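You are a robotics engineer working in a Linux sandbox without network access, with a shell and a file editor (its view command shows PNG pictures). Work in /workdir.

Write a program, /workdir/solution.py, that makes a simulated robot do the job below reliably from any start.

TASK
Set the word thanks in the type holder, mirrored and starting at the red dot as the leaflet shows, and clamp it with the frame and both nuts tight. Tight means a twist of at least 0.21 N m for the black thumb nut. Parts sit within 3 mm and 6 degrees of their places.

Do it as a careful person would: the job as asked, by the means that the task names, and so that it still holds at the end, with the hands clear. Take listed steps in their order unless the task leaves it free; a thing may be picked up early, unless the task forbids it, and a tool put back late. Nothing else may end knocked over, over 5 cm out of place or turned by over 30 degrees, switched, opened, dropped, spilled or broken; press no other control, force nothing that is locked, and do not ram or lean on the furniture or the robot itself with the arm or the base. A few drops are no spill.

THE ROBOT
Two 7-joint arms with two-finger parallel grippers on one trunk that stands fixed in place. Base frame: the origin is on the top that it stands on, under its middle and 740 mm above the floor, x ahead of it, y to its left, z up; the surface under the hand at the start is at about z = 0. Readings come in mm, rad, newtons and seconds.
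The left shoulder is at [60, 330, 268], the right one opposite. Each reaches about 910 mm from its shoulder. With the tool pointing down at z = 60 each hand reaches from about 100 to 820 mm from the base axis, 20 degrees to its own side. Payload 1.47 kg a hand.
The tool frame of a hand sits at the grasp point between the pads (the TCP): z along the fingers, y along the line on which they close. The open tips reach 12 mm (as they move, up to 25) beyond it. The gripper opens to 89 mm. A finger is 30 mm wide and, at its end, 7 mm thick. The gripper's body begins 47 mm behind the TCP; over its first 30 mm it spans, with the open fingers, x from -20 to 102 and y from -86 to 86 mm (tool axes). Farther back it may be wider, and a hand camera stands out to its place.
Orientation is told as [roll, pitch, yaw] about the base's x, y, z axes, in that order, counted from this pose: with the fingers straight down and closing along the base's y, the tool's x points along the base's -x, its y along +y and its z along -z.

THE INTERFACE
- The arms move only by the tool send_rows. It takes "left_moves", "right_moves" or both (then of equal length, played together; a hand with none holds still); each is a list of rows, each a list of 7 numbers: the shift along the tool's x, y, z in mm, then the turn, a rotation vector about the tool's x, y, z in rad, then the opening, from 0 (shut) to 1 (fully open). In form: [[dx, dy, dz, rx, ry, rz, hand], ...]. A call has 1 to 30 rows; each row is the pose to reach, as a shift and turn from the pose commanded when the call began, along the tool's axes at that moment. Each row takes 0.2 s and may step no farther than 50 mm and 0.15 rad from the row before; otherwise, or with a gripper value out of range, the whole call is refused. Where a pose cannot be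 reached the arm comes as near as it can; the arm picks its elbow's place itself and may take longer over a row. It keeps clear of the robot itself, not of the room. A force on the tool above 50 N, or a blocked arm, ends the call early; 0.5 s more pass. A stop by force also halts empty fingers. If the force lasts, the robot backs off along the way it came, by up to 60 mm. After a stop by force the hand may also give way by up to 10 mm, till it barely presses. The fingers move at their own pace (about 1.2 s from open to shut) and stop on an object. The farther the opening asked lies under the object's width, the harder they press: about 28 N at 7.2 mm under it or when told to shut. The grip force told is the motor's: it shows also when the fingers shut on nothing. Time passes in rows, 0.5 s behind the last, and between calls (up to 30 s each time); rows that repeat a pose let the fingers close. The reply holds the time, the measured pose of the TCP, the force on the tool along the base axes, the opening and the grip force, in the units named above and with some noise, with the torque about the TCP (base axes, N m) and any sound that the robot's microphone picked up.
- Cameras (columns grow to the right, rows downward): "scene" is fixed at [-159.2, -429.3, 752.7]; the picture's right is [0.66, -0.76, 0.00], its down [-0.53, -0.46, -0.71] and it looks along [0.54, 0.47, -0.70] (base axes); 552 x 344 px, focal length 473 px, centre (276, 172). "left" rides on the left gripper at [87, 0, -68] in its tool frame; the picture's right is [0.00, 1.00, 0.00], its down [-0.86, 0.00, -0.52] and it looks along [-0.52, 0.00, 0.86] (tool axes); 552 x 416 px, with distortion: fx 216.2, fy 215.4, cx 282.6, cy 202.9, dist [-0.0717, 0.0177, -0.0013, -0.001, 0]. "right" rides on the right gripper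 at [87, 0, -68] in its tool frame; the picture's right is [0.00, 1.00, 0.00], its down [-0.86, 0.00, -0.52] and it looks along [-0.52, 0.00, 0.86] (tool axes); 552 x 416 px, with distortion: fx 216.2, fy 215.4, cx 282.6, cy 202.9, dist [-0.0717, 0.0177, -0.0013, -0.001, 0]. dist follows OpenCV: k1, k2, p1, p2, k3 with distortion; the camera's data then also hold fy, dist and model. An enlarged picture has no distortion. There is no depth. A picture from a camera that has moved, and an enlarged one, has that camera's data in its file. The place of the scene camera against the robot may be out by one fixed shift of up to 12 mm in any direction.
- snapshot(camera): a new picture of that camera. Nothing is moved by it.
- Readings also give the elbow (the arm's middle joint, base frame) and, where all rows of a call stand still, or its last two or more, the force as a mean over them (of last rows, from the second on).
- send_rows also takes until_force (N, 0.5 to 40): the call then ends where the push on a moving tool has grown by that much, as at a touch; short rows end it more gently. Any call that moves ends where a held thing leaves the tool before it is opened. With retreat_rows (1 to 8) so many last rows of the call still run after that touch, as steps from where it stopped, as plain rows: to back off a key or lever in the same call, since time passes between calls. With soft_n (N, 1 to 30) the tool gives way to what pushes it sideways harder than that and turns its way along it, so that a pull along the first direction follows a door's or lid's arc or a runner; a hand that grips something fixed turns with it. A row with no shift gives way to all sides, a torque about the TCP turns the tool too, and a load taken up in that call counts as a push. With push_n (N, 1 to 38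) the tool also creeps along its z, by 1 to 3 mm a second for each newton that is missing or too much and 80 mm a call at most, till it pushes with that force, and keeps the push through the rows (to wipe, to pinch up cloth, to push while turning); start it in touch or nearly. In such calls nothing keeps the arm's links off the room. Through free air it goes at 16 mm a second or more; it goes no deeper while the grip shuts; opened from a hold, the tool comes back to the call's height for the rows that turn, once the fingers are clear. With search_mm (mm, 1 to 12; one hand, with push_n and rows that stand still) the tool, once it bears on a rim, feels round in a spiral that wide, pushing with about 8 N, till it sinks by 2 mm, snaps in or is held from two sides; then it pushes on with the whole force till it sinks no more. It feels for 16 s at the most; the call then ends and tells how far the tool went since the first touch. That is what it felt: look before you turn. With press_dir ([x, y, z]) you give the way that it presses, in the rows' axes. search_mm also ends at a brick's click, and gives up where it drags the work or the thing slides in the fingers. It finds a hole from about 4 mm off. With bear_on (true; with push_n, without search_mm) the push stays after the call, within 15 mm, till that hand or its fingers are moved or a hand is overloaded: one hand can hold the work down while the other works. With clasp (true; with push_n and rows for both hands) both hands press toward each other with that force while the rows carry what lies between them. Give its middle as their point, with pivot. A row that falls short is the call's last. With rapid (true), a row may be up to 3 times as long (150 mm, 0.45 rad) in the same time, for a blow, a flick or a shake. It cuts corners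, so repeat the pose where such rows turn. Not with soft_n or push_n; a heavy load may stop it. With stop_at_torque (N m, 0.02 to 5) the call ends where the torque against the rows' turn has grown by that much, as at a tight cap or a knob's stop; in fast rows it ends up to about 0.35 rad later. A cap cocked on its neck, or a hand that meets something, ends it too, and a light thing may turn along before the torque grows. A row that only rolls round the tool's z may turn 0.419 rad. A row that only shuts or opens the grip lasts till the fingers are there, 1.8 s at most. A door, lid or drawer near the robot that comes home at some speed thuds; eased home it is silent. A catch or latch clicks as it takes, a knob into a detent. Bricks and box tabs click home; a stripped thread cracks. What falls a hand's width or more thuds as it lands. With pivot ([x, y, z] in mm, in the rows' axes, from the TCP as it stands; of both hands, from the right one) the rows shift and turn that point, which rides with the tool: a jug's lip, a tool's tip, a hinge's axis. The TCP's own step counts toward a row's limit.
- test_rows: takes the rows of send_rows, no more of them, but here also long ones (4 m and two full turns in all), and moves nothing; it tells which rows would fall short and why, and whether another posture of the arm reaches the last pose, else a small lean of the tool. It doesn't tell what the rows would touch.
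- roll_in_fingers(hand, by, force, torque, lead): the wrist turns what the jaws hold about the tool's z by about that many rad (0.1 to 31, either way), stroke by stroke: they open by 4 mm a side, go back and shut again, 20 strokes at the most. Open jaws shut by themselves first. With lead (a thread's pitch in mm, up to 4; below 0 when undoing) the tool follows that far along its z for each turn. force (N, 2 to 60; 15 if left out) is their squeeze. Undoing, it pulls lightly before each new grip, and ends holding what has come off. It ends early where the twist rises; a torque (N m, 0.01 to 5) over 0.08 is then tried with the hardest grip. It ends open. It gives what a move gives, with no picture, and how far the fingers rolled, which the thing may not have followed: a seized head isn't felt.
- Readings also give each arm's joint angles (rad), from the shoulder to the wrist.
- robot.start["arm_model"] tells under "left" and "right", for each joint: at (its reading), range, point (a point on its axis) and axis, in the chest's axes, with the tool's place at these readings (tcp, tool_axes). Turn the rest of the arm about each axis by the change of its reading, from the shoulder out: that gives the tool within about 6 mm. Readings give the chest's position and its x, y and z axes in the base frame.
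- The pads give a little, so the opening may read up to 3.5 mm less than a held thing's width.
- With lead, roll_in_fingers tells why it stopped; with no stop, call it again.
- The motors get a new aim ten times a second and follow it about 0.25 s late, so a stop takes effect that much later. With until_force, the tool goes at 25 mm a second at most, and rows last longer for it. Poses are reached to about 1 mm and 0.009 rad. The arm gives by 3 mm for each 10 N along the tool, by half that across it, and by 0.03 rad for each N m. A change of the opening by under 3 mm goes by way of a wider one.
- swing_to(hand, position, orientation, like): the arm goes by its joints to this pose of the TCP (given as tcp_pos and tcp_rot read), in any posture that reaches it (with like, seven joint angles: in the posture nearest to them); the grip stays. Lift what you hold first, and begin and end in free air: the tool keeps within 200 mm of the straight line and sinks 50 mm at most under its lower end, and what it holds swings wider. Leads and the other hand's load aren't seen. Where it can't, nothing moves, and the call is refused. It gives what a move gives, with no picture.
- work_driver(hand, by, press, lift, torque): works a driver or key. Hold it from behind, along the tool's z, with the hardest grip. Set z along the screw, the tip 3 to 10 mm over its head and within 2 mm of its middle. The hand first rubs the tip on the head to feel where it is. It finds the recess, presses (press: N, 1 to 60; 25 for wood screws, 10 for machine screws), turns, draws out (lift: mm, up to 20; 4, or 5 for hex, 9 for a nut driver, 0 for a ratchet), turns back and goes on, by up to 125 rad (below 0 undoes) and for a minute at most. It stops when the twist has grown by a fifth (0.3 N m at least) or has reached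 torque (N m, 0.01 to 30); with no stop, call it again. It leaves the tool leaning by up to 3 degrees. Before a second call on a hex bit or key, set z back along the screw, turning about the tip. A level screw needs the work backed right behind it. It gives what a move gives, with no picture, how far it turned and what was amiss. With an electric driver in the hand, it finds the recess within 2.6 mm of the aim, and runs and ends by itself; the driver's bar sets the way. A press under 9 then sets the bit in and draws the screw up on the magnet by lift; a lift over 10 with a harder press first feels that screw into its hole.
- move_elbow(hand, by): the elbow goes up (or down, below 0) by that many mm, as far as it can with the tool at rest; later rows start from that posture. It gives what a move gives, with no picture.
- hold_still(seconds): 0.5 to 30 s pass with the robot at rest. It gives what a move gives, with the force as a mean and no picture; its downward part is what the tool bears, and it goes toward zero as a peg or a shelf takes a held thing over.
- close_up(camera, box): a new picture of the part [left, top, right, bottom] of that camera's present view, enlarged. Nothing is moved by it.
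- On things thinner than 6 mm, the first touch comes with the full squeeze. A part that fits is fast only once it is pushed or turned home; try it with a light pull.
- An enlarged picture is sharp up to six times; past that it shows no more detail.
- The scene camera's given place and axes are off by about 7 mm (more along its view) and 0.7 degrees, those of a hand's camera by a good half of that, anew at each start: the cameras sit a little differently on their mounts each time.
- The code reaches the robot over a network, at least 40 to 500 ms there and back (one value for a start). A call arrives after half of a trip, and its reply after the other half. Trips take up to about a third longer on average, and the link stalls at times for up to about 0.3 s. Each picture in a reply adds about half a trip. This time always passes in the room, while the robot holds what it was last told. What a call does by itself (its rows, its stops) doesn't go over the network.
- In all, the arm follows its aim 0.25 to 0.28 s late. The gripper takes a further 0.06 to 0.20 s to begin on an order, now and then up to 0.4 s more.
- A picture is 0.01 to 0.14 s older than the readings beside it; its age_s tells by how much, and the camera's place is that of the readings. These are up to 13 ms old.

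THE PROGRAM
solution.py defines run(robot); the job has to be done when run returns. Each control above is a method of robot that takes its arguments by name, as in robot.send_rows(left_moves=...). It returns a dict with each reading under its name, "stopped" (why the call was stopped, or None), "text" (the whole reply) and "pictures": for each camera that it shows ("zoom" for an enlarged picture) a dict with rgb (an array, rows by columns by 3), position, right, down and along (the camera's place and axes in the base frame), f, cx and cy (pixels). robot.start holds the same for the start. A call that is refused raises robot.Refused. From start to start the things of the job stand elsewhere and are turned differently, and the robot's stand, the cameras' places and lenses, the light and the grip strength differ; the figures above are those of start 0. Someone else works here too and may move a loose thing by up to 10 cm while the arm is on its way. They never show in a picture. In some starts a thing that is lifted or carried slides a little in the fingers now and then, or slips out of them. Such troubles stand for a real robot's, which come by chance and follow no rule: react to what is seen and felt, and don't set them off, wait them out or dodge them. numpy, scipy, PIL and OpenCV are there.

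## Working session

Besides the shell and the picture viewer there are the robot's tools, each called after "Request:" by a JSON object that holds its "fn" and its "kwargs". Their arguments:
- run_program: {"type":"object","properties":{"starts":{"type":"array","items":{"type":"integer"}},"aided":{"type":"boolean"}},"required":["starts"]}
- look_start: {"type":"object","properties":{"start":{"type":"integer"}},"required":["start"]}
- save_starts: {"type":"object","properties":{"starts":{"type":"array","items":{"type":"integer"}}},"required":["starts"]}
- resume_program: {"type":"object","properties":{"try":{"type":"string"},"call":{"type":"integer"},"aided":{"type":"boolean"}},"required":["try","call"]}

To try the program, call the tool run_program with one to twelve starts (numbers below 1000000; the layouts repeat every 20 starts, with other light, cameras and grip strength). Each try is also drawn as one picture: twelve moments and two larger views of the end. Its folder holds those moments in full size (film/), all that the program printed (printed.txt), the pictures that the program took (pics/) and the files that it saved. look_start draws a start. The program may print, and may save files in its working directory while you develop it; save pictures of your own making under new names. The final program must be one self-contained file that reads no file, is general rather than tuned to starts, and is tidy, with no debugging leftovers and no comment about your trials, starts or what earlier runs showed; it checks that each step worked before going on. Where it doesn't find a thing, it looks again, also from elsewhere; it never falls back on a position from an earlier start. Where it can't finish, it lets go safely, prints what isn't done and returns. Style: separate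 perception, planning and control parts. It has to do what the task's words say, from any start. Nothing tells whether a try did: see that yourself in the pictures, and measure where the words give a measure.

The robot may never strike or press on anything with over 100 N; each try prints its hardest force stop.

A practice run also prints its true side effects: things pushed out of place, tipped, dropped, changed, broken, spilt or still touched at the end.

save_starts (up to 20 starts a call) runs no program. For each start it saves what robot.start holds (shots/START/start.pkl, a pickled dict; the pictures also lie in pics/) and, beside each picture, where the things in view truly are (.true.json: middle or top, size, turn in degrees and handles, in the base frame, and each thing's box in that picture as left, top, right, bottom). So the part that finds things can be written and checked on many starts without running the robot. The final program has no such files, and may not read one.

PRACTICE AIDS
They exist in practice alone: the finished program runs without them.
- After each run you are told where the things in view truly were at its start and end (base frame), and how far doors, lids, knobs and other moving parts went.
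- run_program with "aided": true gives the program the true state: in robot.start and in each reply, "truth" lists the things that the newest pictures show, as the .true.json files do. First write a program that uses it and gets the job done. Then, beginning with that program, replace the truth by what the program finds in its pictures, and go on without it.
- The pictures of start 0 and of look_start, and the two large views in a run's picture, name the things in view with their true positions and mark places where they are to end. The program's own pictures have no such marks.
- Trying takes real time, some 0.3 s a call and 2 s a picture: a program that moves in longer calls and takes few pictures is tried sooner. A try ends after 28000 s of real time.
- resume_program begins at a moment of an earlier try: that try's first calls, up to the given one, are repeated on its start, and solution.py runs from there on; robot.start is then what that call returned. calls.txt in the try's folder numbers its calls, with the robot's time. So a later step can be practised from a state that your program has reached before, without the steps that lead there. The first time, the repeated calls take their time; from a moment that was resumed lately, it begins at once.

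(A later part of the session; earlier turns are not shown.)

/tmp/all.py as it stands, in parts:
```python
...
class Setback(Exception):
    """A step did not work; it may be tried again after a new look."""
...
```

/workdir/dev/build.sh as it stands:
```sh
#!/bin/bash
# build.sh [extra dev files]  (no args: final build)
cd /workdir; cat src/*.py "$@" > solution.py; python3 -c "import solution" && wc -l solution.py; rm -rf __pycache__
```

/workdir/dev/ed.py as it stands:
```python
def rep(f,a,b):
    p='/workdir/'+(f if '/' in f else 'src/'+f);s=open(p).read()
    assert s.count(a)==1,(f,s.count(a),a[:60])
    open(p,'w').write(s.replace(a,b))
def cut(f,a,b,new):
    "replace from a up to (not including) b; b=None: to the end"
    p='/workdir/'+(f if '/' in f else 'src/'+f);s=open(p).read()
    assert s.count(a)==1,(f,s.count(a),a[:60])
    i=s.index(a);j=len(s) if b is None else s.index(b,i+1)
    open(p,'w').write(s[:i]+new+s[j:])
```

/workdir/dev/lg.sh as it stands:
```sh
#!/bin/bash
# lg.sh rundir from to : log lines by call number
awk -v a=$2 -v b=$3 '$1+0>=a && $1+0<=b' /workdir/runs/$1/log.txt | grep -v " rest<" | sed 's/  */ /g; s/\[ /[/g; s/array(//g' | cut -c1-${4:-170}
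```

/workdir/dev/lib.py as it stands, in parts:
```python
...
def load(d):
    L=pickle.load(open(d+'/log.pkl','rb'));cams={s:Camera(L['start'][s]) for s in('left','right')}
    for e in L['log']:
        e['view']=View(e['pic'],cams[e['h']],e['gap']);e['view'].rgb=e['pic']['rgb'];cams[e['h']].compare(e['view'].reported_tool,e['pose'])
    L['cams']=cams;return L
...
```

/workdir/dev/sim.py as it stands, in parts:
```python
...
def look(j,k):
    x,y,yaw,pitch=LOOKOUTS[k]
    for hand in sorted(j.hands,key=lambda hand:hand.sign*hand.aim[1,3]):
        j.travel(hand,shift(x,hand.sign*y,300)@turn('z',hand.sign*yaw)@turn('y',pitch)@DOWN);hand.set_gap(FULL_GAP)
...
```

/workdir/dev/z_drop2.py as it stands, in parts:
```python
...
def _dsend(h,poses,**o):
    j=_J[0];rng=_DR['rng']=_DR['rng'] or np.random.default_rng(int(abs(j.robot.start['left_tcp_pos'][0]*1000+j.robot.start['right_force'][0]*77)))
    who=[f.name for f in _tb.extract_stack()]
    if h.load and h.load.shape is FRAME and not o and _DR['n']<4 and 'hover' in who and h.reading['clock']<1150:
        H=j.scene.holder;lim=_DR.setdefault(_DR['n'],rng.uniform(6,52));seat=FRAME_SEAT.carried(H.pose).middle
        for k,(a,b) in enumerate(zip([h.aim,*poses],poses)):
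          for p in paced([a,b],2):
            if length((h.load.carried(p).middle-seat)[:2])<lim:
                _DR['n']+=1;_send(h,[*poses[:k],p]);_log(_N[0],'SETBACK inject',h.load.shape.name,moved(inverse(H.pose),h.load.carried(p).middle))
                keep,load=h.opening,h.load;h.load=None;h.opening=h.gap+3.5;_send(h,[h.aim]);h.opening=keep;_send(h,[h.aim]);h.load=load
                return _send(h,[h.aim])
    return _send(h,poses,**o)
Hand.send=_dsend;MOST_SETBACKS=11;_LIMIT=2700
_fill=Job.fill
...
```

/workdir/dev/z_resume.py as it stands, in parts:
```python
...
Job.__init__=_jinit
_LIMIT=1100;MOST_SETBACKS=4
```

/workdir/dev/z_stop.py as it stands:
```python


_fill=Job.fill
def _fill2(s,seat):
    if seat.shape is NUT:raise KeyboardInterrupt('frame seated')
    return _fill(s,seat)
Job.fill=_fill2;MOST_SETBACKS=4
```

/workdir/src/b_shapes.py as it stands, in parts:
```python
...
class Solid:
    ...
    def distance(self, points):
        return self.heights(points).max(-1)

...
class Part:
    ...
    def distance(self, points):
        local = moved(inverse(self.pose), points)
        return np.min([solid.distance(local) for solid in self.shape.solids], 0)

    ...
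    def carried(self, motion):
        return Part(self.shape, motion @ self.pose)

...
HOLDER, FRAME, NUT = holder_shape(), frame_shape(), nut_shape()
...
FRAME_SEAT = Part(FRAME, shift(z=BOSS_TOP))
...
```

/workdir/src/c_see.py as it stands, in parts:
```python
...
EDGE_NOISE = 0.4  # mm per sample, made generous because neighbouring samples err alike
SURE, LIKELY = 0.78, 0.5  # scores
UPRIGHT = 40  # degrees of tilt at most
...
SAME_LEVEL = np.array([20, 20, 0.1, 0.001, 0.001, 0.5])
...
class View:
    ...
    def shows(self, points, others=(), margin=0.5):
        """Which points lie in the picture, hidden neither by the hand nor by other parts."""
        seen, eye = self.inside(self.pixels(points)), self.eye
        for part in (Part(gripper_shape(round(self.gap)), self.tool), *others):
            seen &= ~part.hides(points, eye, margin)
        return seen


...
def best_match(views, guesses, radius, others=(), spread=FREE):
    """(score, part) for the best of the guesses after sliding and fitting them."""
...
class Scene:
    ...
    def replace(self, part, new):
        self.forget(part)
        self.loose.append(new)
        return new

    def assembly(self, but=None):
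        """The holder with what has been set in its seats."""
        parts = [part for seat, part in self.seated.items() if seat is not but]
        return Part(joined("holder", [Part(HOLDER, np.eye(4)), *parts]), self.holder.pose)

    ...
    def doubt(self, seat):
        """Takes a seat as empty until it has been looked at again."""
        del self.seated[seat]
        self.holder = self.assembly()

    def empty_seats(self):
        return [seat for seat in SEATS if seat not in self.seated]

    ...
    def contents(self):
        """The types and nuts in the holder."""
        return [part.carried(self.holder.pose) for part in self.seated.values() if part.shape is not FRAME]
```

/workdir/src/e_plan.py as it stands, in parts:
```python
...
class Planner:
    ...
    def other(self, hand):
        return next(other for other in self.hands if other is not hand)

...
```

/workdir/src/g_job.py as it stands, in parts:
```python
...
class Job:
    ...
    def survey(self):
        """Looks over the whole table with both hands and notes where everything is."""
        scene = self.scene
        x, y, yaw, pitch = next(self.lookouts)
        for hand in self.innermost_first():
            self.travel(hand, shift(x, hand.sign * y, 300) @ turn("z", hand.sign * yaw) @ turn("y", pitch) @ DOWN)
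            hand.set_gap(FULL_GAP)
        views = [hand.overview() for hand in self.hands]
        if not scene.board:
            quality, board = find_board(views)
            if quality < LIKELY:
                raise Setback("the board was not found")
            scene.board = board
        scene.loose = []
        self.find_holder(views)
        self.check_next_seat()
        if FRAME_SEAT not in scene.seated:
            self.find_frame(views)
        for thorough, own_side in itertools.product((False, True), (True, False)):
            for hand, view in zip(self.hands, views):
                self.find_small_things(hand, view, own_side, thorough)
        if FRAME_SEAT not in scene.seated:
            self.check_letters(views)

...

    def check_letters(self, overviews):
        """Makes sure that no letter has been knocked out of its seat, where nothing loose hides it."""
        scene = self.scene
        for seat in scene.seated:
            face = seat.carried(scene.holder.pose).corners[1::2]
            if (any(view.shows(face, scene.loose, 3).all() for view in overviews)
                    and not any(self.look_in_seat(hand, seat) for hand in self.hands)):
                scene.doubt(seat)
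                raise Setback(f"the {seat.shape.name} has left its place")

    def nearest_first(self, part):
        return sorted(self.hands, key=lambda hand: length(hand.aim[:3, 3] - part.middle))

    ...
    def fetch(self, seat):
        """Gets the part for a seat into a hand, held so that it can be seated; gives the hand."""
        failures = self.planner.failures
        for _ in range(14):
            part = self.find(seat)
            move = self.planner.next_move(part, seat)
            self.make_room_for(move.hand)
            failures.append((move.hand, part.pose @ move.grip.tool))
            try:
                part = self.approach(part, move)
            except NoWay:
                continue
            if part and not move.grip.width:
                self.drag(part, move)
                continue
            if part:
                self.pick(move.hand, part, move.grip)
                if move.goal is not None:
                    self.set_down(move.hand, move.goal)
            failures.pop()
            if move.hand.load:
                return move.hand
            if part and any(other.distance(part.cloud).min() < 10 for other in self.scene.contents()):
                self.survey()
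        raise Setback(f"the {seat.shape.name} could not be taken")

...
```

```bash
cd /workdir; dev/lg.sh 051_start4 250 460 200 | grep -E "SEE|PLAN|SETB|TRUTH|pick" | head -120; wc -l runs/050_start4/calls.txt; head -3 runs/050_start4/calls.txt
```

```text
261 SEE measure holder 0.56 [-0.8 -0. 0. 0. 0. 0.2] tilt 0.0 cpu 0.2 ('err', [0.5, -0.5, 1. ]))
262 SEE measure holder 0.55 [-0.2 0.6 -0. -0. 0. -0. ] tilt 0.0 cpu 0.2 ('err', [-0.2, 0. , 0.9]))
263 SEE look_in_seat frame 0.26 [4. -3. 24. 0. -0. 0.] tilt 0.0 cpu 0.2 ('err', [-6.8, 1.6, -11.5]))
264 SEE look_in_seat frame 0.25 [3.9 -1.8 24. -0. -0. 0. ] tilt 0.0 cpu 0.2 ('err', [-7.9, 1.5, -11.5]))
265 SEE inspect frame 0.49 [387.3 -18. 41.8 35.1 36.4 88.2] tilt 45.3 cpu 2.7 ('err', [0.1, 1.1, -2.4]))
266 SEE inspect frame 0.91 [386.8 -19.1 44.8 38.3 40.6 86.7] tilt 50.2 cpu 2.5 ('err', [-0.3, 0. , 0.4]))
267 SEE find_small_things nut 0.85 [416.1 -388. -0.1 -0. 0. 22. ] tilt 0.0 cpu 0.1 ('err', [0.1, -1. , -0.1]))
268 SEE find_small_things nut 0.87 [433.1 -214.1 8. -0. -0. 31.1] tilt 0.0 cpu 0.1 ('err', [0.1, -0.1, 0. ]))
269 SEE look_in_seat letter T 0.52 [52.7 0.5 12. 0. 0. 0.1] tilt 0.0 cpu 0.0 ('err', [-0. , -0.9, -0. ]))
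270 SEE look_in_seat letter H 0.40 [31.6 0.4 12. 0. 0. -0.1] tilt 0.0 cpu 0.0 ('err', [0.2, -1. , -0. ]))
271 SEE look_in_seat letter H 0.37 [32.1 1.3 12. 0. 0. -0.2] tilt 0.0 cpu 0.0 ('err', [-0.6, -0.5, -0. ]))
271 SETBACK the letter H has left its place
278 SEE measure holder 0.54 [0.7 0.7 -0. -0. -0. -0.2] tilt 0.0 cpu 0.1 ('err', [-0.3, 0.2, 1. ]))
279 SEE measure holder 0.56 [0.2 0.6 -0. -0. -0. -0.1] tilt 0.0 cpu 0.1 ('err', [-0.1, -0.4, 1. ]))
280 SEE look_in_seat letter H 0.34 [32.3 -2.8 12. -0. -0. 0. ] tilt 0.0 cpu 0.0 ('err', [2.9, -0. , -0. ]))
281 SEE look_in_seat letter H 0.18 [28.7 -1.9 12. 0. 0. 3.6] tilt 0.0 cpu 0.0 ('err', [2.2, -3.6, -0. ]))
282 SEE inspect frame 0.06 [372.4 -18.4 28.7 -17. 6.5 93.8] tilt 16.2 cpu 2.6
283 SEE inspect frame 0.31 [371.9 -21. 26.1 -47.4 -54.7 81.2] tilt 65.5 cpu 2.7
284 SEE inspect frame 0.29 [383.5 -18.8 74.5 42.3 62.2 64.8] tilt 70.5 cpu 2.5 ('err', [-3.2, 0.4, 29.3]))
285 SEE inspect frame 0.07 [365.4 -17.9 21.8 18.5 -6. 87.3] tilt 17.6 cpu 2.7
286 SEE inspect frame -0.13 [385.9 38. 24.4 6.9 -0.8 87.7] tilt 6.3 cpu 2.6
287 SEE inspect frame -0.15 [376.9 34.3 15. 0. 0. 94.6] tilt 0.0 cpu 2.6
288 SEE inspect frame 0.05 [369.9 -71.4 58.8 12.8 7.2 89.8] tilt 13.3 cpu 2.6
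289 SEE inspect frame 0.09 [384.9 -73.4 26.4 0.9 -9.5 94.6] tilt 8.5 cpu 2.4
290 SEE inspect frame 0.58 [392.1 -18.6 33. 39.8 46.8 82.5] tilt 55.7 cpu 2.7 ('err', [5.1, 0.6, -11.6]))
291 SEE find_small_things nut 0.85 [416.6 -388.8 -0.2 0. -0. 23.7] tilt 0.0 cpu 0.2 ('err', [0.6, -1.8, -0.2]))
292 SEE find_small_things nut 0.86 [433.8 -214.7 8. -0. -0. 0.4] tilt 0.0 cpu 0.2 ('err', [0.8, -0.7, -0. ]))
293 SEE find_small_things letter H 0.11 [405.9 -361.3 10.3 0. -0. 16.6] tilt 0.0 cpu 1.5
294 SEE look_in_seat letter T 0.65 [53.1 0.3 12. -0. 0. 0.5] tilt 0.0 cpu 0.0 ('err', [-0.4, -0.4, -0. ]))
295 SEE look_in_seat letter A 0.00 [10.2 -1.2 12. 0. -0. -4. ] tilt 0.0 cpu 0.0 ('err', [0.5, 1.9, -0. ]))
296 SEE look_in_seat letter A 0.49 [8.4 -0.5 12. -0. 0. 0.2] tilt 0.0 cpu 0.0 ('err', [-0.1, 0. , -0. ]))
296 SETBACK the letter A has left its place
303 SEE measure holder 0.67 [1. -0.1 0. -0. 0. -0.1] tilt 0.0 cpu 0.1 ('err', [-0.1, 0.7, 1. ]))
304 SEE measure holder 0.65 [0.4 -0.8 0.1 -0. 0. 0.1] tilt 0.0 cpu 0.1 ('err', [0.7, 0.1, 1. ]))
305 SEE look_in_seat letter H 0.48 [31.6 0.1 12. -0. -0. -0.4] tilt 0.0 cpu 0.0 ('err', [0.1, 0.3, -0. ]))
306 SEE look_in_seat letter H 0.44 [31.3 -0.6 12. -0. 0. 0.2] tilt 0.0 cpu 0.0 ('err', [0.9, -0.1, -0. ]))
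307 SEE inspect frame 0.30 [391.6 -16.2 29.9 43.1 48.8 80.6] tilt 59.2 cpu 2.2 ('err', [4.7, 2.9, -14.8]))
308 SEE inspect frame -0.03 [380.4 -14.2 24.6 15.9 16. 96.9] tilt 19.9 cpu 2.3 ('err', [-7.7, 4.8, -19.1]))
309 SEE inspect frame 0.26 [392.2 -24.3 30.2 43.7 47.6 82.7] tilt 58.5 cpu 2.2 ('err', [5.3, -5.1, -14.5]))
310 SEE inspect frame 0.31 [389.4 -18. 13.6 0.2 -1.8 93.9] tilt 1.6 cpu 2.4 ('err', [0.4, 1. , -29.9]))
311 SEE inspect frame 0.29 [391.2 -1. 29.1 42.4 49. 79.6] tilt 59.1 cpu 2.2
312 SEE inspect frame 0.09 [378.3 -16.1 29.3 -0.6 -4.8 95.5] tilt 4.3 cpu 2.6 ('err', [-10.8, 2.8, -14.2]))
313 SEE inspect frame 0.30 [390.3 -15.8 32. 42.3 49.2 79.2] tilt 59.2 cpu 2.4 ('err', [3.4, 3.4, -12.7]))
314 SEE inspect frame 0.31 [388.7 -20.1 15.4 -0.1 -0.5 93.3] tilt 0.5 cpu 2.5 ('err', [-0.3, -1.2, -28.1]))
315 SEE inspect frame 0.30 [390.7 -16.5 31.5 43.1 48.8 80.6] tilt 59.2 cpu 2.5 ('err', [3.8, 2.6, -13.2]))
316 SEE inspect frame 0.30 [391. -33.1 28.1 46.2 50.5 81.5] tilt 62.0 cpu 2.5
317 SEE inspect frame -0.01 [372. -26. 21.1 -0.6 -2.7 93.8] tilt 2.4 cpu 2.3
318 SEE inspect frame 0.03 [373.4 -17.2 32.8 0.1 2.2 95.5] tilt 1.9 cpu 2.2
319 SEE find_small_things nut 0.84 [434.5 -214. 8.1 -0. -0. 1.1] tilt 0.0 cpu 0.3 ('err', [1.5, 0. , 0.1]))
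320 SEE find_small_things nut 0.42 [355.9 79.3 63.7 53.8 149.5 67.5] tilt 133.4 cpu 4.4
321 SEE find_small_things letter A 0.43 [346.8 31.6 82.1 -3.9 156.7 0.1] tilt 156.7 cpu 4.5
322 SEE find_small_things letter H 0.49 [392.4 10.8 44. 89.1 -80.6 -59.3] tilt 111.2 cpu 5.0 ('err', [-0.4, -0.7, 0.9]))
323 SEE look_in_seat letter T 0.61 [52.4 -0.1 12. -0. -0. -0.5] tilt 0.0 cpu 0.0 ('err', [0.2, 0. , -0. ]))
324 SEE look_in_seat letter N 0.41 [-13.4 -0.2 12. -0. -0. -0.2] tilt 0.0 cpu 0.0 ('err', [-0.1, 0.3, -0. ]))
325 SEE look_in_seat letter N 0.48 [-13.9 -0.6 12. -0. 0. 0.3] tilt 0.0 cpu 0.0 ('err', [0.3, -0.2, -0. ]))
325 SETBACK the letter N has left its place
332 SEE measure holder 0.66 [-0.7 -1.2 0. -0. 0. -0. ] tilt 0.0 cpu 0.1 ('err', [1.1, -0. , 1. ]))
333 SEE measure holder 0.60 [-0.1 -0.2 0. -0. -0. 0.1] tilt 0.0 cpu 0.1 ('err', [0.2, 0.5, 1. ]))
334 SEE look_in_seat letter H 0.51 [31.3 0.5 12. -0. -0. 0.5] tilt 0.0 cpu 0.0 ('err', [0.9, -0.7, 0. ]))
335 SEE inspect frame -0.10 [375.5 -37. 0. -16.6 7.5 90.3] tilt 16.4 cpu 2.6
336 SEE inspect frame 0.00 [368.6 15.5 59.3 11.9 -5.7 93.4] tilt 11.8 cpu 2.8
337 SEE inspect frame -0.07 [372.7 -46.4 18.9 -16.2 11.7 91.2] tilt 17.9 cpu 2.4
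338 SEE inspect frame -0.01 [369.7 6. 49.6 6.9 -5.4 92.9] tilt 7.9 cpu 2.6
339 SEE inspect frame -0.10 [380.1 47.8 29.4 -0.4 -1.1 93.4] tilt 1.0 cpu 2.6
340 SEE inspect frame -0.15 [384.8 45. 15. 0. 0. 91.6] tilt 0.0 cpu 2.4
341 SEE inspect frame -0.06 [386.9 -85.5 23.8 1.4 -3.3 93.6] tilt 3.2 cpu 2.6
342 SEE inspect frame 0.06 [377.4 -70.2 25.8 11.3 0.1 89.3] tilt 10.2 cpu 2.4
343 SEE inspect frame 0.14 [388.4 -28.3 20.8 -12.4 -1.2 89. ] tilt 11.3 cpu 2.5 ('err', [-1. , -9. , -22.8]))
344 SEE inspect frame 0.26 [401.7 -31.5 35.9 37.3 56.2 84.9] tilt 60.6 cpu 2.9
345 SEE inspect frame -0.09 [370.2 -27.9 36.7 -0.1 -1.2 93.6] tilt 1.1 cpu 2.7
346 SEE inspect frame -0.07 [370.2 -8.5 34.4 -2.6 -2.6 91.9] tilt 3.2 cpu 2.6
347 SEE find_small_things nut 0.88 [416.3 -387. -0.2 -0. -0. 23.6] tilt 0.0 cpu 0.3 ('err', [0.3, 0. , -0.2]))
348 SEE find_small_things nut 0.87 [433.3 -213.4 8.1 -0. 0. 1. ] tilt 0.0 cpu 0.3 ('err', [0.3, 0.6, 0.1]))
349 SEE find_small_things letter N 0.13 [410.1 -377.6 13.5 0. -0. 173.4] tilt 0.0 cpu 3.7
350 SEE look_in_seat letter K 0.13 [-28.8 2.2 12. -0. 0. -0.8] tilt 0.0 cpu 0.0 ('err', [-1.5, 5.1, 0. ]))
351 SEE look_in_seat letter K 0.49 [-33. 1.2 12. -0. 0. -0. ] tilt 0.0 cpu 0.0 ('err', [-0.3, 1. , 0. ]))
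351 SETBACK the letter K has left its place
358 SEE measure holder 0.53 [-0.5 0.5 0. 0. 0.1 0.3] tilt 0.1 cpu 0.1 ('err', [0.7, -0.5, 1. ]))
359 SEE measure holder 0.47 [0.3 1.4 -0. -0. -0. 0. ] tilt 0.0 cpu 0.1 ('err', [-0.3, 0.2, 1. ]))
360 SEE look_in_seat letter A 0.43 [8. -0.1 12. 0. 0. 0.5] tilt 0.0 cpu 0.0 ('err', [0.3, -0.6, 0. ]))
361 SEE look_in_seat letter A 0.35 [8.9 1.2 12. 0. 0. 1.1] tilt 0.0 cpu 0.0 ('err', [-1. , 0.3, 0. ]))
362 SEE inspect frame 0.48 [386.6 -22.7 54.6 33.9 40.5 85.8] tilt 47.6 cpu 2.6 ('err', [-0.6, -3.5, 10.3]))
363 SEE inspect frame 0.90 [387.1 -19.2 44.8 38.2 40.6 86.7] tilt 50.1 cpu 2.7 ('err', [0. , -0.1, 0.4]))
364 SEE find_small_things nut 0.85 [415.7 -388.1 -0.2 -0. 0. 22.5] tilt 0.0 cpu 0.4 ('err', [-0.3, -1.1, -0.2]))
365 SEE find_small_things nut 0.84 [432.8 -214.1 8.1 -0. -0. 1.1] tilt 0.0 cpu 0.4 ('err', [-0.2, -0.1, 0.1]))
366 SEE find_small_things letter A 0.10 [413.8 -378.4 13.7 -0. -0. -91.2] tilt 0.0 cpu 5.9
367 SEE find_small_things letter A 0.44 [379.1 -35. 19.7 0. -0. 94.2] tilt 0.0 cpu 5.9
368 SEE find_small_things letter A 0.34 [380.2 -29.2 23. 6.4 -0.6 1.1] tilt 6.4 cpu 5.6
369 SEE look_in_seat letter T 0.51 [52.4 0.3 12. 0. 0. -0. ] tilt 0.0 cpu 0.0 ('err', [0.3, -1.3, -0. ]))
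370 SEE look_in_seat letter S 0.32 [-52.5 -0.4 12. 0. 0. 0.1] tilt 0.0 cpu 0.0 ('err', [0.1, -0.9, 0.1]))
371 SEE look_in_seat letter S 0.45 [-51.6 0.6 12. -0. 0. -0.1] tilt 0.0 cpu 0.0 ('err', [-0.9, -0.1, 0.1]))
371 SETBACK the letter S has left its place
378 SEE measure holder 0.53 [0.5 1. -0. -0. -0. -0.4] tilt 0.1 cpu 0.1 ('err', [-0.4, -0.1, 1. ]))
379 SEE measure holder 0.48 [0.5 0.6 -0. -0. -0.1 -0.1] tilt 0.1 cpu 0.1 ('err', [0.1, -0.1, 1. ]))
380 SEE look_in_seat letter A 0.29 [11.9 -2.9 12. 0. -0. -0.3] tilt 0.0 cpu 0.0 ('err', [1.9, 4. , -0. ]))
381 SEE look_in_seat letter A 0.45 [7.8 -0.8 12. -0. -0. 0.2] tilt 0.0 cpu 0.0 ('err', [-0. , -0.3, -0. ]))
382 SEE inspect frame -0.01 [368.2 -19.7 28.8 2.5 5.6 92.3] tilt 5.5 cpu 2.4
383 SEE inspect frame -0.02 [368.8 -21.3 23.5 5.9 -1.8 92.9] tilt 5.5 cpu 2.3
384 SEE inspect frame 0.22 [381.9 -10.5 78.2 43.4 61.8 66.2] tilt 70.5 cpu 2.2 ('err', [-4.8, 8.6, 33. ]))
385 SEE inspect frame 0.46 [376. -20.7 19.6 -52.2 -60.1 78.5] tilt 72.3 cpu 2.7
386 SEE inspect frame -0.13 [367.3 39.6 16.9 14.8 0. 88.7] tilt 13.4 cpu 2.5
387 SEE inspect frame 0.11 [399.5 40.9 16.4 60.4 57. 84.8] tilt 74.0 cpu 2.2
388 SEE inspect frame -0.10 [372.8 -82.3 33.5 11.6 -2.1 94.7] tilt 10.5 cpu 2.2
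389 SEE inspect frame 0.19 [384.4 -75.3 30.2 3.5 5. 92.8] tilt 5.4 cpu 2.4
390 SEE inspect frame 0.54 [388.4 -19.6 47.7 34.6 31.1 91.6] tilt 41.4 cpu 2.4 ('err', [1.1, -0.6, 3.6]))
391 SEE find_small_things nut 0.85 [417.2 -389.5 -0.4 0. -0. -6. ] tilt 0.0 cpu 0.5 ('err', [1.2, -2.5, -0.4]))
392 SEE find_small_things nut 0.86 [434.1 -215.1 7.9 -0. 0. 30.4] tilt 0.0 cpu 0.5 ('err', [1.1, -1.1, -0.1]))
393 SEE find_small_things letter A 0.55 [392.5 -56.8 2.2 -4.6 -10.4 2.2] tilt 11.3 cpu 6.6
394 SEE find_small_things letter N 0.09 [398.2 -390.5 24. -42.7 82.5 42.7] tilt 90.0 cpu 6.1
395 TRUTH black thumb nut [416. -387. 7.] yaw 99.0 tilt 0
401 SEE measure holder 0.60 [1.2 -0.6 0. -0. -0. 0.1] tilt 0.0 cpu 0.1 ('err', [0.2, 1.1, 1. ]))
402 SEE measure holder 0.58 [0. -0.9 0. -0. 0. 0.4] tilt 0.0 cpu 0.1 ('err', [0.5, 0. , 1. ]))
403 SEE look_in_seat letter A 0.56 [8.1 -0.5 12. -0. -0. -0.2] tilt 0.0 cpu 0.0 ('err', [0.2, 1.2, -0. ]))
404 SEE inspect frame 0.03 [392.6 -23.8 33.6 48. 37.1 97.9] tilt 52.8 cpu 2.5 ('err', [5.6, -4.7, -10.8]))
405 SEE inspect frame -0.00 [380.5 -15. 20.2 -0.1 -2.1 101.6] tilt 1.8 cpu 2.4 ('err', [-8.5, 3.9, -23.3]))
406 SEE inspect frame 0.08 [379.1 -23.5 19.7 0.6 1.4 93. ] tilt 1.3 cpu 2.3 ('err', [-9.9, -4.5, -23.8]))
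407 SEE inspect frame 0.16 [388. -17.7 17.1 2.3 1.3 93.6] tilt 2.4 cpu 2.4 ('err', [-0.9, 1.3, -26.4]))
408 SEE inspect frame 0.29 [391.7 0.6 27.9 42.1 49.2 79.1] tilt 59.1 cpu 2.3
409 SEE inspect frame 0.29 [385.9 -13.5 45.7 37.6 41.1 85.5] tilt 50.2 cpu 2.4 ('err', [-1.2, 5.6, 1.3]))
410 SEE inspect frame 0.29 [391.5 -16.7 29.8 42.5 49.1 79.7] tilt 59.2 cpu 2.5 ('err', [4.7, 2.4, -14.9]))
349 runs/050_start4/calls.txt
1 1.8 s send_rows
2 3.2 s swing_to
3 5.0 s send_rows
```

```bash
cd /workdir; python3 - <<'E'
exec(open('/workdir/dev/ed.py').read())
rep('g_job.py','''        if FRAME_SEAT not in scene.seated:
            self.check_letters(views)
''','')
cut('g_job.py','''    def check_letters(self''','''    def nearest_first''','''    def check_letters(self):
        """Makes sure that no letter has been knocked out of its seat while something was cleared off the row."""
        scene = self.scene
        self.survey()
        for seat in scene.seated:
            letter, rest = seat.carried(scene.holder.pose), scene.assembly(but=seat)
            views = (hand.look(letter.corners, 16) for hand in self.hands)
            if all(best_match([view], [letter], 8, [rest], SAME_LEVEL)[0] < UNLIKELY for view in views):
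                scene.doubt(seat)
                raise Setback(f"the {seat.shape.name} has left its place")

''')
rep('g_job.py','''            if part and any(other.distance(part.cloud).min() < 10 for other in self.scene.contents()):
                self.survey()
''','''            if part and self.scene.by_open_row(part):
                self.check_letters()
''')
rep('c_see.py','SURE, LIKELY = 0.78, 0.5  # scores','SURE, LIKELY, UNLIKELY = 0.78, 0.5, 0.35  # scores')
open('/workdir/src/c_see.py','a').write('''
    def by_open_row(self, part):
        """Whether a part is next to set letters that the frame does not hold yet."""
        return FRAME_SEAT not in self.seated and any(each.distance(part.cloud).min() < 10 for each in self.contents())
''')
E
sed -i 's/_LIMIT=1100/_LIMIT=330/' dev/z_resume.py; dev/build.sh dev/z_debug.py dev/z_resume.py dev/z_stop.py
```

```text
2329 solution.py
```

Request:
{"fn": "resume_program", "kwargs": {"try": "049_start4", "call": 251, "aided": true}}

```text
start 4: the program ran to its end; ended at 522 s after 100 calls; force stops 0; side effects: none; picture: runs/052_start4/film.png
truly, at the start (base frame, mm): type holder middle [379.0, -21.0, 30.0], turned 93.0 degrees; letter t type middle [431.0, 133.0, 25.0], turned -53.0 degrees; letter h type middle [243.0, -215.0, 25.0], turned -27.0 degrees; letter a type middle [274.0, 74.0, 25.0], turned -103.0 degrees; letter n type middle [235.0, -275.0, 25.0], turned -114.0 degrees; letter k type middle [395.0, 186.0, 25.0], turned -29.0 degrees; letter s type middle [281.0, 239.0, 25.0], turned -131.0 degrees; blue clamp frame middle [459.0, -14.0, 21.0], turned -90.0 degrees; black thumb nut middle [433.0, -214.0, 15.0], turned 166.0 degrees; black thumb nut middle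 [416.0, -387.0, 7.0], turned 99.0 degrees; leaflet middle [641.0, -1.0, 133.0], turned -90.0 degrees; type project board middle [374.0, -14.0, 9.0], turned -90.0 degrees
truly, at the end (base frame, mm): type holder middle [379.0, -21.0, 30.0], turned 93.0 degrees; letter t type middle [376.0, 32.0, 37.0], turned 93.0 degrees; letter h type middle [377.0, 11.0, 37.0], turned -87.0 degrees; letter a type middle [379.0, -13.0, 37.0], turned 93.0 degrees; letter n type middle [380.0, -34.0, 37.0], turned 93.0 degrees; letter k type middle [381.0, -55.0, 37.0], turned 93.0 degrees; letter s type middle [383.0, -73.0, 37.0], turned 93.0 degrees; blue clamp frame middle [379.0, -22.0, 35.0], turned -87.0 degrees; black thumb nut middle [433.0, -214.0, 15.0], turned 166.0 degrees; black thumb nut middle [416.0, -387.0, 7.0], turned 99.0 degrees; type project board middle [374.0, -14.0, 9.0], turned -90.0 degrees; leaflet middle [641.0, -1.0, 133.0], turned -90.0 degrees
CRASH KeyboardInterrupt('frame seated')
```

```bash
cd /workdir; dev/lg.sh 052_start4 250 460 160 | grep -E "SEE|PLAN|SETB|TRUTH|pick" | head -70
```

```text
261 SEE measure holder 0.55 [-0.9 -0.7 0. 0. 0. 0.3] tilt 0.0 cpu 0.1 ('err', [1.2, -0.6, 1. ]))
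262 SEE measure holder 0.55 [-0.2 0.6 -0. -0. 0. -0. ] tilt 0.0 cpu 0.1 ('err', [-0.2, 0. , 0.9]))
263 SEE look_in_seat frame 0.27 [4.1 -2.9 24. -0. -0. 0.1] tilt 0.0 cpu 0.2 ('err', [-6.2, 1.6, -11.5]))
264 SEE look_in_seat frame 0.26 [-1.4 -1.1 24. -0. -0. 0. ] tilt 0.0 cpu 0.2 ('err', [-7.7, -3.9, -11.5]))
265 SEE inspect frame 0.48 [386.7 -22.5 53.9 34. 40.3 85.9] tilt 47.5 cpu 2.6 ('err', [-0.5, -3.4, 9.6]))
266 SEE inspect frame 0.90 [387.5 -19.1 44.9 38.2 40.6 86.7] tilt 50.1 cpu 2.7 ('err', [0.4, 0.1, 0.5]))
267 SEE find_small_things nut 0.85 [416.1 -387.9 -0. -0. 0. 22.6] tilt 0.0 cpu 0.1 ('err', [0.1, -0.9, -0. ]))
268 SEE find_small_things nut 0.87 [433.1 -214.1 7.9 -0. -0. 31.2] tilt 0.0 cpu 0.1 ('err', [0.1, -0.1, -0.1]))
268 PLAN frame [389.4 -18.9 46.5] left cost 1.90 w 5.0 weak 0.54 tooltilt 40 ([383.7, 165. , 22.1]), 40) cpu 20.3
278 SEE sees frame 0.95 moved [-1.9 -10.4 2.5]
281 423 feel<pick l [363.4 55.8 72.4] F [0.1 0.2 -0.6] Tz -0.02 gap 14.3 0.1 
282 424 set_gap<pick l [363.4 55.9 72.1] F [-0.3 -0.1 -0.3] Tz -0.01 gap 4.6 21.7 
283 TRUTH blue clamp frame [406. -17. 60.] yaw -87.0 tilt 50
283 426 move<pick l [379.9 57.8 85.7] F [0.3 0.4 -1.2] Tz 0.05 gap 4.6 21.9 
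284 TRUTH blue clamp frame [445. 39. 97.] yaw -57.0 tilt 51
285 TRUTH blue clamp frame [415. 139. 107.] yaw -14.0 tilt 46
286 TRUTH blue clamp frame [384. 164. 48.] yaw 0.0 tilt 40
288 SEE measure_load frame 0.66 [84.5 2.9 17.4 -89.2 7.1 7.2] tilt 89.4 cpu 1.4 ('err', [5.9, -3.3, 3.5]))
289 TRUTH blue clamp frame [379. 170. 44.] yaw 1.0 tilt 41
290 TRUTH blue clamp frame [379. 170. 26.] yaw 1.0 tilt 41
292 TRUTH blue clamp frame [378. 171. 20.] yaw -1.0 tilt 28
293 TRUTH blue clamp frame [379. 162. 11.] yaw 2.0 tilt 0
295 SEE inspect frame 0.93 [378.8 162.6 7.8 0. 0. -178.5] tilt 0.0 cpu 2.6 ('err', [-0.2, 0.6, -0.7]))
306 SEE measure holder 0.83 [0.6 1. -0. 0. 0. -0.2] tilt 0.0 cpu 0.1 ('err', [0.1, -0. , 1. ]))
307 SEE measure holder 0.77 [0.4 1.1 -0.1 0. -0. -0.1] tilt 0.0 cpu 0.1 ('err', [-0. , -0.3, 0.9]))
308 SEE look_in_seat frame 0.00 [0.3 2.2 24. -0. 0. 0.1] tilt 0.0 cpu 0.2
309 SEE look_in_seat frame 0.00 [2.4 -0.6 24. 0. -0. 0.2] tilt 0.0 cpu 0.2
310 SEE inspect frame 0.94 [378.9 162.2 7.8 -0. -0. -178.2] tilt 0.0 cpu 0.4 ('err', [-0.1, 0.2, -0.7]))
311 SEE find_small_things nut 0.84 [417.1 -389.2 -0.3 0. 0. -6.2] tilt 0.0 cpu 0.1 ('err', [1.1, -2.2, -0.3]))
312 SEE find_small_things nut 0.86 [434.1 -214.9 7.8 -0. 0. 30.1] tilt 0.0 cpu 0.1 ('err', [1.1, -0.9, -0.2]))
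313 SEE <genexpr> letter T 0.91 [52.8 0.5 12. 0. 0. 0.4] tilt 0.0 cpu 0.0 ('err', [-0.3, -0.3, -0. ]))
314 SEE <genexpr> letter H 0.94 [31.9 0.4 12. 0. -0. 0.2] tilt 0.0 cpu 0.0 ('err', [-0. , -0.2, -0. ]))
315 SEE <genexpr> letter A 0.20 [15.7 -0.1 12. -0. 0. 2.5] tilt 0.0 cpu 0.0 ('err', [-0.6, 7.7, -0. ]))
316 SEE <genexpr> letter A 0.93 [8. -0.1 12. -0. 0. 0.3] tilt 0.0 cpu 0.0 ('err', [-0.2, -0. , -0. ]))
317 SEE <genexpr> letter N 0.00 [-6.7 -1.2 12. 0. 0. 0. ] tilt 0.0 cpu 0.0 ('err', [0.7, 6.3, -0. ]))
318 SEE <genexpr> letter N 0.94 [-13.8 0.3 12. -0. 0. 0.1] tilt 0.0 cpu 0.0 ('err', [-0.4, -0.8, -0. ]))
319 SEE <genexpr> letter K 0.00 [-41.6 7.9 12. 0. 0. 0. ] tilt 0.0 cpu 0.0 ('err', [-7.5, -8. , -0. ]))
320 SEE <genexpr> letter K 0.91 [-34. 0.1 12. 0. -0. 0.1] tilt 0.0 cpu 0.0 ('err', [-0.1, 0. , -0. ]))
321 SEE <genexpr> letter S 0.00 [-59.6 7.9 12. 0. 0. 0. ] tilt 0.0 cpu 0.0 ('err', [-8.5, -7.9, 0. ]))
322 SEE <genexpr> letter S 0.95 [-52.5 -0.7 12. -0. 0. -0.3] tilt 0.0 cpu 0.0 ('err', [-0.3, -0.4, 0. ]))
322 PLAN frame [378.9 162.2 10.3] left cost 1.47 w 44.0 weak 0.30 tooltilt 0 None cpu 0.1
328 SEE inspect frame 0.92 [379.2 161.9 7.8 0. -0. -178.3] tilt 0.0 cpu 0.4 ('err', [0.2, -0.1, -0.7]))
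331 SEE sees frame 0.93 moved [0.2 -0.1 0.3]
334 490 set_gap<pick l [378.7 162. 32.1] F [-0.9 0.3 1.3] Tz -0.03 gap 44.0 23.0 
335 491 move<pick l [378. 162.3 54.6] F [-0.5 -0.3 -0.4] Tz 0.01 gap 44.0 23.6 
342 SEE measure_load frame 0.93 [0.6 -0. 24. -0. 0.1 0. ] tilt 0.1 cpu 2.2 ('err', [-0.3, -0.1, -0. ]))
343 SEE measure holder 0.90 [-0.3 -0.4 -0. -0. 0. -0.1] tilt 0.0 cpu 0.2 ('err', [0.5, -0.3, 0.9]))
348 TRUTH blue clamp frame [379. -22. 35.] yaw -87.0 tilt 0
351 SEE look_in_seat frame 0.90 [-0.7 0.2 24.1 0. 0. 0.1] tilt 0.0 cpu 0.2 ('err', [0.3, -0.1, -0.5]))
```

```bash
cd /workdir; python3 - <<'E'
exec(open('/workdir/dev/ed.py').read())
rep('g_job.py','''            views = (hand.look(letter.corners, 16) for hand in self.hands)
            if all(best_match([view], [letter], 8, [rest], SAME_LEVEL)[0] < UNLIKELY for view in views):
''','''            views = [hand.look(letter.corners, 16) for hand in self.hands]
            scores = [best_match([view], [letter], 8, [rest], SAME_LEVEL)[0]
                      for view in views if view.shows(letter.corners, scene.loose).all()]
            if scores and max(scores) < UNLIKELY:
''')
s=open('dev/z_drop2.py').read()
s=s.replace("h.load.shape is FRAME and not o and _DR['n']<4 and","not o and (h.load.shape is FRAME and _DR['n']<3 or _DR['n']==0 and len(j.scene.seated)==_DR.setdefault('k',rng.integers(1,6))) and").replace('rng.uniform(6,52));seat=FRAME_SEAT','rng.uniform(7,24));seat=j.scene.empty_seats()[0]').replace('_LIMIT=2700','_LIMIT=2200')
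open('dev/z_drop3.py','w').write(s)
E
cp -r src bak/src_052; dev/build.sh dev/z_debug.py dev/z_drop3.py; cat dev/z_drop3.py | sed -n 4,12p
```

```text
2325 solution.py
_send=Hand.send;_DR=dict(n=0,rng=None)
def _dsend(h,poses,**o):
    j=_J[0];rng=_DR['rng']=_DR['rng'] or np.random.default_rng(int(abs(j.robot.start['left_tcp_pos'][0]*1000+j.robot.start['right_force'][0]*77)))
    who=[f.name for f in _tb.extract_stack()]
    if h.load and not o and (h.load.shape is FRAME and _DR['n']<3 or _DR['n']==0 and len(j.scene.seated)==_DR.setdefault('k',rng.integers(1,6))) and 'hover' in who and h.reading['clock']<1150:
        H=j.scene.holder;lim=_DR.setdefault(_DR['n'],rng.uniform(7,24));seat=j.scene.empty_seats()[0].carried(H.pose).middle
        for k,(a,b) in enumerate(zip([h.aim,*poses],poses)):
          for p in paced([a,b],2):
            if length((h.load.carried(p).middle-seat)[:2])<lim:
```

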